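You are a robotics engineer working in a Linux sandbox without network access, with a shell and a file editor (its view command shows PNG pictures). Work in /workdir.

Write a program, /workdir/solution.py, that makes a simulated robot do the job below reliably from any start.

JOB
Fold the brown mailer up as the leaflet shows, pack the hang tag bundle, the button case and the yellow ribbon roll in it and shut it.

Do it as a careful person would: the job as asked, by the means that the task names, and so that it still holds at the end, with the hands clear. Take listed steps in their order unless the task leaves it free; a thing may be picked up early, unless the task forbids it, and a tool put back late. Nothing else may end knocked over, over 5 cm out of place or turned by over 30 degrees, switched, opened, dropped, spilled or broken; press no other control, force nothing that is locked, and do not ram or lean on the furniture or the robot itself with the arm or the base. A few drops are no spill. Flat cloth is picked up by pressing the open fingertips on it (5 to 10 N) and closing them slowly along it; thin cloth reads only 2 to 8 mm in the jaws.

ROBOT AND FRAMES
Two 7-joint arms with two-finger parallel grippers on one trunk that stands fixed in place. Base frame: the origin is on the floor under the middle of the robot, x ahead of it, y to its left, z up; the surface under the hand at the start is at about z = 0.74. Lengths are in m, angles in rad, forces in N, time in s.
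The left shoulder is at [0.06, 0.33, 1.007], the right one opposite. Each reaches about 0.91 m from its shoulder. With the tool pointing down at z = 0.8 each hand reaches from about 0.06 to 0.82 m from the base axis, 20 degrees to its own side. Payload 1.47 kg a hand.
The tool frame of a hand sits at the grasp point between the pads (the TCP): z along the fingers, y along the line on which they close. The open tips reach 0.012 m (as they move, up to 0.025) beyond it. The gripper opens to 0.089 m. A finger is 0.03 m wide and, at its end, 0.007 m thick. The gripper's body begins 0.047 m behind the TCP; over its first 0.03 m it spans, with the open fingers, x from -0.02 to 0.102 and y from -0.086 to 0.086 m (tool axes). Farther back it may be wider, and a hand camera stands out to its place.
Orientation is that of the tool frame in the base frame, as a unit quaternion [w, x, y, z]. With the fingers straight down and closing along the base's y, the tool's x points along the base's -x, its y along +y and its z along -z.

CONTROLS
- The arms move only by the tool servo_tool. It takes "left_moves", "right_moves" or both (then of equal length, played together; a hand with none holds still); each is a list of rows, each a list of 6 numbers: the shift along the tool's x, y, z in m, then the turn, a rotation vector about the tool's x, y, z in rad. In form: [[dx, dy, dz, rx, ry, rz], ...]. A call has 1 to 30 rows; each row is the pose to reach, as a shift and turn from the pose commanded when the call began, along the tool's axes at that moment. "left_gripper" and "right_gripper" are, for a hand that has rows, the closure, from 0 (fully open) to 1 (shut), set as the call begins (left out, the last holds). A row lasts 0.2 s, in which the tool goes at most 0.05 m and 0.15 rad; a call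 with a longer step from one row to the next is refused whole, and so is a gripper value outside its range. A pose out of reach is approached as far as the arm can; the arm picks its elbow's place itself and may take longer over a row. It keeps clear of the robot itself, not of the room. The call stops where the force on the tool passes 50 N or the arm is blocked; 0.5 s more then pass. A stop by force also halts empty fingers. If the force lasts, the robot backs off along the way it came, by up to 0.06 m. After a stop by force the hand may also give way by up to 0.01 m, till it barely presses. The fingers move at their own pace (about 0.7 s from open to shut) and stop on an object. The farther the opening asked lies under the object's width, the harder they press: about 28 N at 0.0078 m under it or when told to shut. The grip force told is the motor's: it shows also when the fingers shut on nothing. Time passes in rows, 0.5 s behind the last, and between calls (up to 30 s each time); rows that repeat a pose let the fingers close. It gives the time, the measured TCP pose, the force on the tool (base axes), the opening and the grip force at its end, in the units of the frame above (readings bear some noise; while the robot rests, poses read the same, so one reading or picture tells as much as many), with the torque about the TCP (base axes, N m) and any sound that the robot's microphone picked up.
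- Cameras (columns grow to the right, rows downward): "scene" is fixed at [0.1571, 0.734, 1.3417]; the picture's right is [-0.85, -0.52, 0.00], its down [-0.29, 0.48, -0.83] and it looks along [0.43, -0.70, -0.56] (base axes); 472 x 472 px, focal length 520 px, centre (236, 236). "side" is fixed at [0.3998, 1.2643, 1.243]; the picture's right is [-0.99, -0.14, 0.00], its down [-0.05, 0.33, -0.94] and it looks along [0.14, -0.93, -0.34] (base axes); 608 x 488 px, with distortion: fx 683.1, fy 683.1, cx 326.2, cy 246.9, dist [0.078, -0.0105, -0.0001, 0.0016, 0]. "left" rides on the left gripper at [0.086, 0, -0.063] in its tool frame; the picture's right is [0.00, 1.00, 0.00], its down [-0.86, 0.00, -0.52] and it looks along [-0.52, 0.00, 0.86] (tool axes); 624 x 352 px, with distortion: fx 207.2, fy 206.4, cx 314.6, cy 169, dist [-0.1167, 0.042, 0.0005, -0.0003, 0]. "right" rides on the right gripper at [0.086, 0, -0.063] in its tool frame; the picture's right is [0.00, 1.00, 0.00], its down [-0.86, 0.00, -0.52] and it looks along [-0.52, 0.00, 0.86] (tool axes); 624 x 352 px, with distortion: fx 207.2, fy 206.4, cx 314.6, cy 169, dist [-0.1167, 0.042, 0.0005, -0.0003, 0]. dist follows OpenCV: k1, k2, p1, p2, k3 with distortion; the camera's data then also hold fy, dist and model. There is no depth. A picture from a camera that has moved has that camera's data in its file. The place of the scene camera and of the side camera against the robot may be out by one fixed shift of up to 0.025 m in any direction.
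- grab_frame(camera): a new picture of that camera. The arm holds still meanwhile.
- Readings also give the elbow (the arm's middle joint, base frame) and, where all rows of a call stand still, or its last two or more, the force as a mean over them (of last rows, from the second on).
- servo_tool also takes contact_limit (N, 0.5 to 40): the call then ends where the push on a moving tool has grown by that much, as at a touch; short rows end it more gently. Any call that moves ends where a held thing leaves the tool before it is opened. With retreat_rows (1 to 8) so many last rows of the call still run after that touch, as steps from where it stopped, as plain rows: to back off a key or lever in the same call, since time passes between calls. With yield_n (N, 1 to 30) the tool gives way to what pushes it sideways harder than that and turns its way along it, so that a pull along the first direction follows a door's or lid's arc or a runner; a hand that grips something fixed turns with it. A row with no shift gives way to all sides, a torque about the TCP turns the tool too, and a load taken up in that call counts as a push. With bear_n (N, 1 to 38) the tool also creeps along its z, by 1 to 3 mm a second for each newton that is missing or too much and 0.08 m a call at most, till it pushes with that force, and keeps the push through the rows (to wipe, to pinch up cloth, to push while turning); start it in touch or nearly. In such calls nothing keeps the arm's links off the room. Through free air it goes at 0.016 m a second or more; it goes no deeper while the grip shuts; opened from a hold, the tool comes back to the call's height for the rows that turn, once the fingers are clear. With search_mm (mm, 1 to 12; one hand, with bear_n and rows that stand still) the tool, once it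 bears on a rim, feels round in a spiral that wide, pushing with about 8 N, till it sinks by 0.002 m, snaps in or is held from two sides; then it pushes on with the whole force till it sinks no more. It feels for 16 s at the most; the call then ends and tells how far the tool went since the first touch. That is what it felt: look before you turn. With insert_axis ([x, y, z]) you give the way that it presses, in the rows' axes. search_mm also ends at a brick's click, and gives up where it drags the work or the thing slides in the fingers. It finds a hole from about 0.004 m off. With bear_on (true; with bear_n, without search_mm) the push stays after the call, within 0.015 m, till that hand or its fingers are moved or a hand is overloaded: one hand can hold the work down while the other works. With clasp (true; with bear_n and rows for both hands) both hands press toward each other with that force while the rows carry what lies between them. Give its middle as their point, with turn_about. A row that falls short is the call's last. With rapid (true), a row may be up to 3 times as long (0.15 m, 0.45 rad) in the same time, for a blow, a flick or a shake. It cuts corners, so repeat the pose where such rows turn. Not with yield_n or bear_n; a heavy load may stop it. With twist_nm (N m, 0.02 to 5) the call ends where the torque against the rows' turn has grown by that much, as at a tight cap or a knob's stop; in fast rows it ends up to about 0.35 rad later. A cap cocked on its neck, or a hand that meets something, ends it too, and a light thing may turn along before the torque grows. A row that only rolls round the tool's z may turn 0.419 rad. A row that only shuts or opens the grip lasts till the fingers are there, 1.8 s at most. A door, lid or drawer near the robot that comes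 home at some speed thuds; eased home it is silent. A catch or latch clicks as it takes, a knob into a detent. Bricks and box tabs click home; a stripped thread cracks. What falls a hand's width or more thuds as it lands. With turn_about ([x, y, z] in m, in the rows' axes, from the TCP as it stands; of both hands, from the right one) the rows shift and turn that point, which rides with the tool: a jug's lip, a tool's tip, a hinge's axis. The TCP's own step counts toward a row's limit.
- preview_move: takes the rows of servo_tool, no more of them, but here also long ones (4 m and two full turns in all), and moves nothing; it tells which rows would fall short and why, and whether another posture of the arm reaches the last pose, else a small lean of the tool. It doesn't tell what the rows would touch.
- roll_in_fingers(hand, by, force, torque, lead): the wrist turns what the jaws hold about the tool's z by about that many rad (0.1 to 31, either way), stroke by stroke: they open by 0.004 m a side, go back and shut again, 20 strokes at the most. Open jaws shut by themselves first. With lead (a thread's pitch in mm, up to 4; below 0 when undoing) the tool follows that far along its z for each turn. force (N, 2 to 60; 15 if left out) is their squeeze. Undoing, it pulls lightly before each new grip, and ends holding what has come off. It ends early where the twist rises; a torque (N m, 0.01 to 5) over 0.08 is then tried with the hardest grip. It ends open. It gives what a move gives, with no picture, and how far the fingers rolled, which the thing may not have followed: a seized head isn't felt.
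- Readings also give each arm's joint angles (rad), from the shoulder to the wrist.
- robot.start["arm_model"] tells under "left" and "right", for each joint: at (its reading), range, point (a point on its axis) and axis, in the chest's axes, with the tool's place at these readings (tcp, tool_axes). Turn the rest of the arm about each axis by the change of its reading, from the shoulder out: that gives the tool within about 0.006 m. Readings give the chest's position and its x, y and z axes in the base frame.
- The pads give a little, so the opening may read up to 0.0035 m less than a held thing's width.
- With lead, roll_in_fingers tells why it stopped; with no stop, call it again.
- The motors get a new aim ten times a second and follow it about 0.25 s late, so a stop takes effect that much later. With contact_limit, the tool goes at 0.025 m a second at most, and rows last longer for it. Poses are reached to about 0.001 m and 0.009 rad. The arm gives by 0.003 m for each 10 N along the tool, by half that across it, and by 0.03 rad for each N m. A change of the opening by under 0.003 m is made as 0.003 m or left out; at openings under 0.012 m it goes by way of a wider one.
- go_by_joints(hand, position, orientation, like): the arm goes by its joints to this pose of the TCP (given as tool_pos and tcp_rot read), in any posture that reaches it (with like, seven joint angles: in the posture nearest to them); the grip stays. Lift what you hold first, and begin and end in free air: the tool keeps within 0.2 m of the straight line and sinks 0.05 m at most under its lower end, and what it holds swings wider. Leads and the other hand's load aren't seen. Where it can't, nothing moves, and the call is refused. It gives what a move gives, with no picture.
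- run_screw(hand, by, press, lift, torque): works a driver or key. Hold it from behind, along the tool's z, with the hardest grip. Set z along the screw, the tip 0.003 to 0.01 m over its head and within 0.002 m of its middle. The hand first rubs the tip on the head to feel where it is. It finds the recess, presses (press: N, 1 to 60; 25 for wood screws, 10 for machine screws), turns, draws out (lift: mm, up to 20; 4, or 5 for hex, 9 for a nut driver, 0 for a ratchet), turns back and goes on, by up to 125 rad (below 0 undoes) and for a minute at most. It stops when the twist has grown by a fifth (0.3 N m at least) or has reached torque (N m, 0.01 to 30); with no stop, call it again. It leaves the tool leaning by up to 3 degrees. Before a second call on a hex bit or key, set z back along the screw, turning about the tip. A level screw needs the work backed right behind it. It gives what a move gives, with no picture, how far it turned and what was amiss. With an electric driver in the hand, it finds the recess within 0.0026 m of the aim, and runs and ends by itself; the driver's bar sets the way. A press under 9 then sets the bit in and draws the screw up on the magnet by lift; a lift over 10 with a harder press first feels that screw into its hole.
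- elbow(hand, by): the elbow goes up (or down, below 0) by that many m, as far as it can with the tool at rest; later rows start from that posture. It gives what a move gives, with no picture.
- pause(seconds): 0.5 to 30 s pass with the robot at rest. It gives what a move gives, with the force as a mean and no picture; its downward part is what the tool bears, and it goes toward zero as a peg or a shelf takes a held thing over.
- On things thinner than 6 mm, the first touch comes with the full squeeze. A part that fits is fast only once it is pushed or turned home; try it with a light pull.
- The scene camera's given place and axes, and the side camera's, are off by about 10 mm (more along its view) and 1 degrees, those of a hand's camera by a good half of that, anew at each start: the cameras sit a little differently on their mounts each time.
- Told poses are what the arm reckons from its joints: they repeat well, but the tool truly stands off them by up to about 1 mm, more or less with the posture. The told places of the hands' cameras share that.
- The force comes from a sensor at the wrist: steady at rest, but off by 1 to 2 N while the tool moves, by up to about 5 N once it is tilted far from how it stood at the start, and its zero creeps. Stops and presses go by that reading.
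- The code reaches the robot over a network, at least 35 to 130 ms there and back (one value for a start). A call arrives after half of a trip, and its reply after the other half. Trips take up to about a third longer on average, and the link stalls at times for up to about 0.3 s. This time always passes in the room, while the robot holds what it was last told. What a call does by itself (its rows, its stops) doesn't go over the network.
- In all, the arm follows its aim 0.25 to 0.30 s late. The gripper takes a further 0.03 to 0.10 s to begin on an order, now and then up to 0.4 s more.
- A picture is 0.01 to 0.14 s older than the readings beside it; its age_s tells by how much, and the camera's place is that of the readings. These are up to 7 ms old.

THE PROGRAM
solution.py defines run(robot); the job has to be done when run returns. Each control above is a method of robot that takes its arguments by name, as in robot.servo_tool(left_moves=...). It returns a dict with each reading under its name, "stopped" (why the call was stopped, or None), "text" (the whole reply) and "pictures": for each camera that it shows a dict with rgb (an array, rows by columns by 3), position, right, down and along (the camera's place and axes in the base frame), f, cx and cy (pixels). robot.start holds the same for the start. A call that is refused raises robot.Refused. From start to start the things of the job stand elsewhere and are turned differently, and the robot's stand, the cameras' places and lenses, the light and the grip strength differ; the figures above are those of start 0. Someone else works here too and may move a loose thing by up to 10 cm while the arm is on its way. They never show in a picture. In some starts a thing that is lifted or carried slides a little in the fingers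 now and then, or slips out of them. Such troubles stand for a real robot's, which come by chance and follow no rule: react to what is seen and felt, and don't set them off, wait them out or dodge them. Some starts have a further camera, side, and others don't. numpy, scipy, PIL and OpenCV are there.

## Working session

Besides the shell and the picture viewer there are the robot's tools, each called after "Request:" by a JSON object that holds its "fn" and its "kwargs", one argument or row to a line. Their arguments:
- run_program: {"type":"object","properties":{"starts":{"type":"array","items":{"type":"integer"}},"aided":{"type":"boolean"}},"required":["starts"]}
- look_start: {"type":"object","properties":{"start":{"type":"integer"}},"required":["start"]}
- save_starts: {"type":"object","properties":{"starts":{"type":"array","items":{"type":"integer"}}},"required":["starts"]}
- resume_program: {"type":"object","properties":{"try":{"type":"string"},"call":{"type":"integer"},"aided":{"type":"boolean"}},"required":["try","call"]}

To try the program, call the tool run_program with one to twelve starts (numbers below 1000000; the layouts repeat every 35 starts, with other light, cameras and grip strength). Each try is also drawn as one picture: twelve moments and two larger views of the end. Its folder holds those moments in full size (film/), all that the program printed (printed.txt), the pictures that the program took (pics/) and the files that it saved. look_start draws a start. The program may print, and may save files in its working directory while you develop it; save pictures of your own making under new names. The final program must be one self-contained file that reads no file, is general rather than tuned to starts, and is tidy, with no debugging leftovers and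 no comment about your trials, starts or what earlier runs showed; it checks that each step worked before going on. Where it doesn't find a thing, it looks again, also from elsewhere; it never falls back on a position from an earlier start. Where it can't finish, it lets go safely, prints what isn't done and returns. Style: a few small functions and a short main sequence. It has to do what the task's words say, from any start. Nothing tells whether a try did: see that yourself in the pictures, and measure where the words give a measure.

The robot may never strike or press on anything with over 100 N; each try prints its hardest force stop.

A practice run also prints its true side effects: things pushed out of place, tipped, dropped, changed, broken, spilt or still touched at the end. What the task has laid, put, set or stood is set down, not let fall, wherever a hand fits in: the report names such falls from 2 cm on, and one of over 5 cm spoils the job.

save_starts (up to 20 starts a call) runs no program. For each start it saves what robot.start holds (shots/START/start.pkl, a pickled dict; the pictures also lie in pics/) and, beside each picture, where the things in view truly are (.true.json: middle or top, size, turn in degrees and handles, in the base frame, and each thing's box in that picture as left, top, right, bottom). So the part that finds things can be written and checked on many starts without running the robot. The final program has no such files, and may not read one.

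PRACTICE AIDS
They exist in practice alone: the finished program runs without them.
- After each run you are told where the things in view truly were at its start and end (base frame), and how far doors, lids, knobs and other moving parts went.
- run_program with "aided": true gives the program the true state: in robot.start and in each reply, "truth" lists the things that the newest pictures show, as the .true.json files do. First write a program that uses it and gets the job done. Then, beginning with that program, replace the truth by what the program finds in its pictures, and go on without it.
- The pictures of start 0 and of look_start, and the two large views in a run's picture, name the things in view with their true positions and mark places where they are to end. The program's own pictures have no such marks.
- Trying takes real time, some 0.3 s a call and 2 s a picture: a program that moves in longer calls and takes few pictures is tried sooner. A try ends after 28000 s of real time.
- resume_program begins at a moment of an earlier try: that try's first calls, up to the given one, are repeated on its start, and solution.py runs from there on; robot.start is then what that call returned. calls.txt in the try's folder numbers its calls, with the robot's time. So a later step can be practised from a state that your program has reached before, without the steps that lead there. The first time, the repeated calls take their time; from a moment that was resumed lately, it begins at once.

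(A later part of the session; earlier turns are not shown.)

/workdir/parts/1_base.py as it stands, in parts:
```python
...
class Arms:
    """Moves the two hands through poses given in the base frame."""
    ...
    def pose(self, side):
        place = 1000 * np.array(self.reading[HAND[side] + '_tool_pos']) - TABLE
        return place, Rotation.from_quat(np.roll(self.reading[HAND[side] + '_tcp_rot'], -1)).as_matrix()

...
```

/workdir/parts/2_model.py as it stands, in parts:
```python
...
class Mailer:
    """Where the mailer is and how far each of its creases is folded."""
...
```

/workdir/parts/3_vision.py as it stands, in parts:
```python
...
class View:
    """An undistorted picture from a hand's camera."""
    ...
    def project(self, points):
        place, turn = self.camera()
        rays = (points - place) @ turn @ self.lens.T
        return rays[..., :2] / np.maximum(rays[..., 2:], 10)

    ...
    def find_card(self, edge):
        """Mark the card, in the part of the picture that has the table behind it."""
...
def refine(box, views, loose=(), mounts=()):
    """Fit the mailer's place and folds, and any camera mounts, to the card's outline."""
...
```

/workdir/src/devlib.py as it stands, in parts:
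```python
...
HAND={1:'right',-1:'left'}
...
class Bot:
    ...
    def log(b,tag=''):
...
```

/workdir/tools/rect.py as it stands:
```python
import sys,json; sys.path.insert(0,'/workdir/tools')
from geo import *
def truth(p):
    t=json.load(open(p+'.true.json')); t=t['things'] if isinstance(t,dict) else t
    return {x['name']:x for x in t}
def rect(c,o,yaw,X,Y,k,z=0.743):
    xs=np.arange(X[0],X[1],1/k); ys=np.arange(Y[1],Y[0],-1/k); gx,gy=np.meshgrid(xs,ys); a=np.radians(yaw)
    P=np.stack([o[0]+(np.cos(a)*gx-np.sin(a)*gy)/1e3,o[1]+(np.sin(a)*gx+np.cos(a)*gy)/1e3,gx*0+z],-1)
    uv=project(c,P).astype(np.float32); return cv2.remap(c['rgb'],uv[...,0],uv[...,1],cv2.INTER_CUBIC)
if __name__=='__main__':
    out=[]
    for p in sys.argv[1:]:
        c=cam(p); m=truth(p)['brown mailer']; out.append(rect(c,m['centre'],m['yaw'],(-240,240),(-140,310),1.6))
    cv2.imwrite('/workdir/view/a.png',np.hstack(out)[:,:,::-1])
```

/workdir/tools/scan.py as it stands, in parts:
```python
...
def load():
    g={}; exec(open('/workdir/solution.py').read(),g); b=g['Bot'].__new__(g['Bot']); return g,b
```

View /workdir/view/a.png

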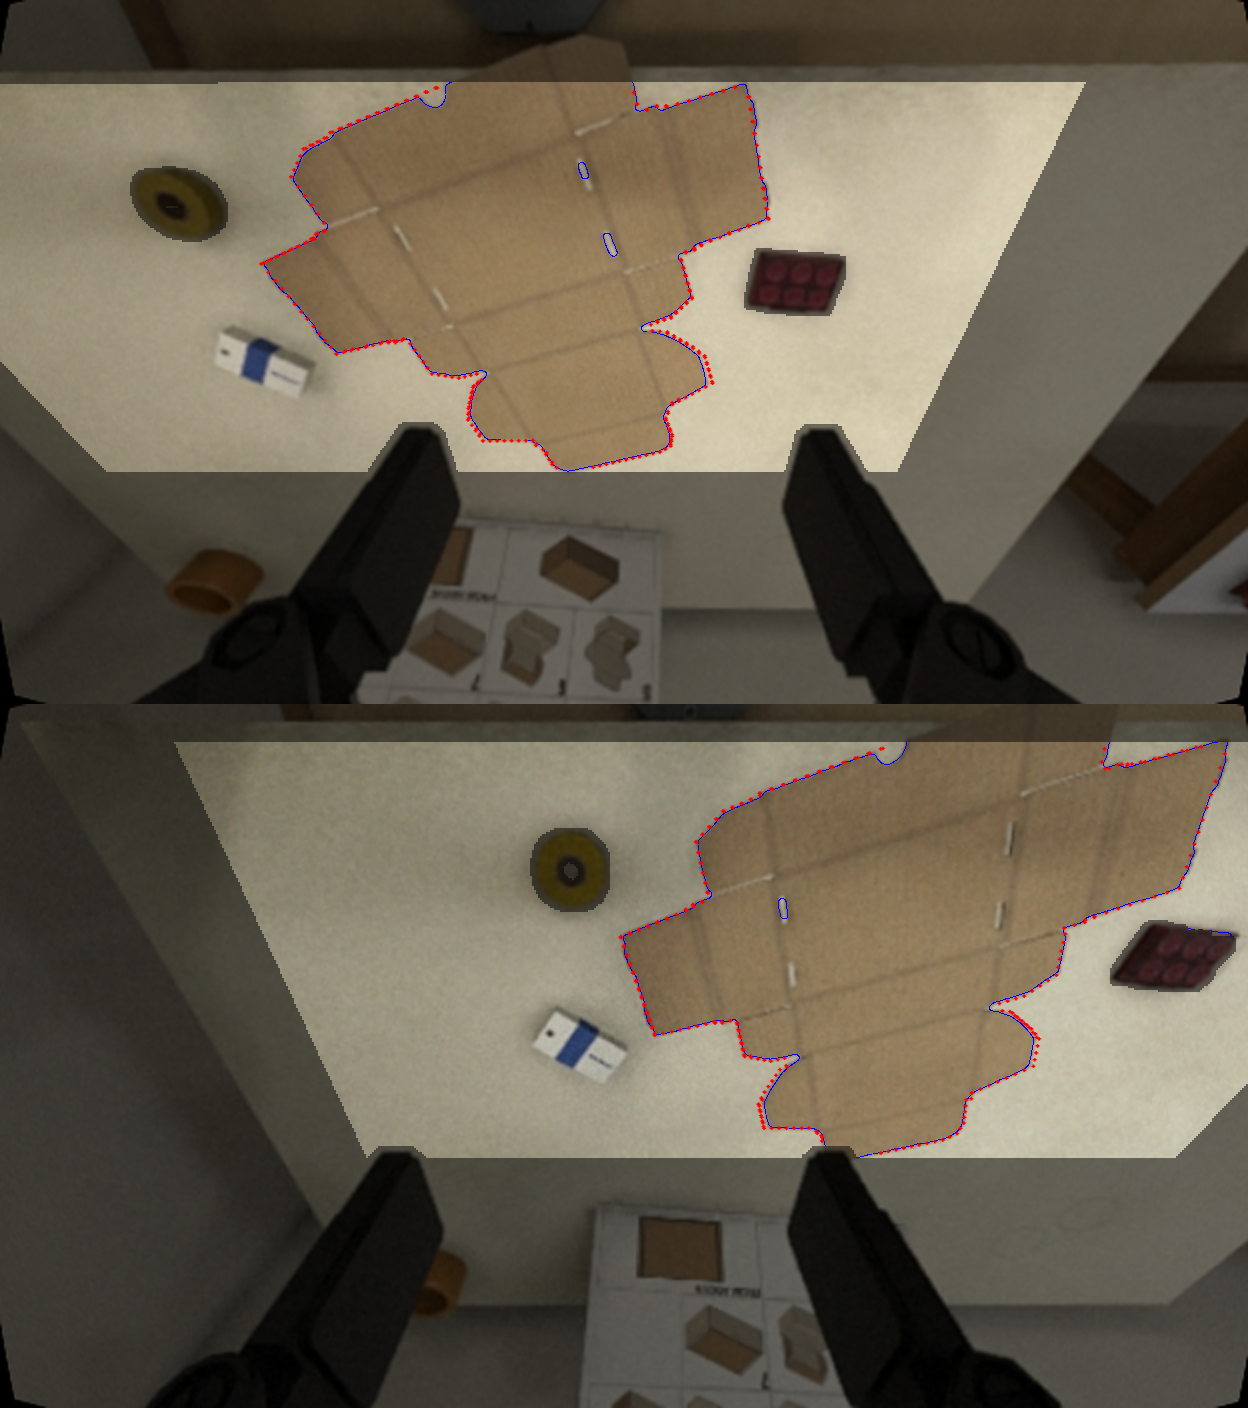

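```bash
cd /workdir && cat > tools/avg.py <<'EOF'
from tv import *
import os
k=3; xs=np.arange(-240,240,1/k); ys=np.arange(305,-135,-1/k); G=np.stack(np.meshgrid(xs,ys,[2.0]),-1)[:,:,0]
if not os.path.exists('/tmp/avg.npy') or sys.argv[1:]:
  A=np.zeros(G.shape); W=np.zeros(G.shape[:2])
  for i in (0,2,3,4,6,8,10,11,12,16,17,18,19,21,22,24,26,27,28,29,31,32,33,34):
    s=pickle.load(open(f'shots/{i}/start.pkl','rb')); T={}
    for p in glob.glob(f'shots/{i}/pics/*.true.json'): T.update(truth(p[:-10]))
    class R: start=s
    a=Arms(R); m=T['brown mailer']
    for h in HAND:
        M=np.zeros(6); c=s['pictures'][HAND[h]]; v=View(c,a.pose(h),M); v.find_card(330); b=Mailer(*np.array(m['centre'][:2])*1e3,m['yaw']); b=refine(b,[v],mounts=[M])
        P=G@b.turn.T+b.place; px=v.project(P).astype(np.float32); rgb=cv2.undistort(c['rgb'],v.lens,c['dist']).astype(np.float32)
        im=cv2.remap(rgb,px[...,0],px[...,1],cv2.INTER_CUBIC); w=cv2.remap(np.float32(v.known),px[...,0],px[...,1],cv2.INTER_LINEAR)*(300/np.linalg.norm(P-v.place,axis=-1))**4
        A+=im/np.median(rgb[v.card],0)*w[...,None]; W+=w
  A=(A+A[:,::-1])/(W+W[:,::-1])[...,None]; np.save('/tmp/avg.npy',A)
A=np.load('/tmp/avg.npy'); im=np.uint8(np.clip((A[...,::-1]-0.6)*180,0,255)).copy()
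f=np.log(A[...,0]/A[...,2]); m=np.uint8(f>-0.15)
cn=max(cv2.findContours(m,cv2.RETR_EXTERNAL,cv2.CHAIN_APPROX_NONE)[0],key=len); ap=cv2.approxPolyDP(cn,1.6,True)[:,0]
print([(round(xs[x],1).item(),round(ys[y],1).item()) for x,y in ap if xs[x]>=0])
for n,p in PANELS.items(): cv2.polylines(im,[np.int32(16*k*(np.array(p[3])*(1,-1)+(240,305)))],True,(0,0,255),1,cv2.LINE_AA,4)
cv2.imwrite('view/a.png',im[:,600:])
EOF
python3 tools/avg.py
```

```text
[(1.7, -111.7), (5.7, -113.3), (8.3, -115.7), (11.0, -120.7), (13.7, -122.0), (86.0, -122.0), (94.3, -119.3), (113.3, -118.3), (120.7, -117.0), (141.3, -105.0), (143.0, -102.7), (143.3, -80.7), (142.3, -76.7), (142.3, -68.7), (139.0, -62.3), (139.7, -61.0), (144.7, -59.7), (152.3, -59.3), (154.0, -58.7), (156.3, -56.0), (159.3, -55.0), (219.7, -52.0), (221.3, -50.7), (222.0, -43.3), (224.3, -39.0), (225.3, -27.3), (225.0, -23.0), (222.7, -19.3), (222.0, -16.3), (222.0, 15.7), (225.0, 23.0), (225.3, 34.3), (225.0, 39.3), (222.7, 43.3), (222.0, 50.7), (219.7, 52.3), (175.3, 54.7), (161.0, 54.7), (157.0, 55.7), (153.3, 59.0), (144.0, 59.0), (141.0, 60.0), (140.0, 62.3), (142.3, 66.3), (143.0, 73.7), (142.7, 100.3), (141.0, 104.0), (120.0, 116.0), (92.7, 118.3), (84.0, 123.3), (85.3, 125.3), (96.3, 129.7), (107.0, 137.3), (119.0, 150.7), (133.0, 171.7), (134.0, 176.3), (134.0, 206.7), (133.3, 209.0), (130.0, 211.3), (87.0, 226.3), (83.0, 229.0), (80.7, 234.7), (77.0, 237.7), (76.0, 240.3), (75.7, 267.7), (74.3, 276.3), (71.3, 282.3), (67.0, 287.3), (62.0, 290.0), (57.0, 291.3), (44.0, 292.0)]
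```

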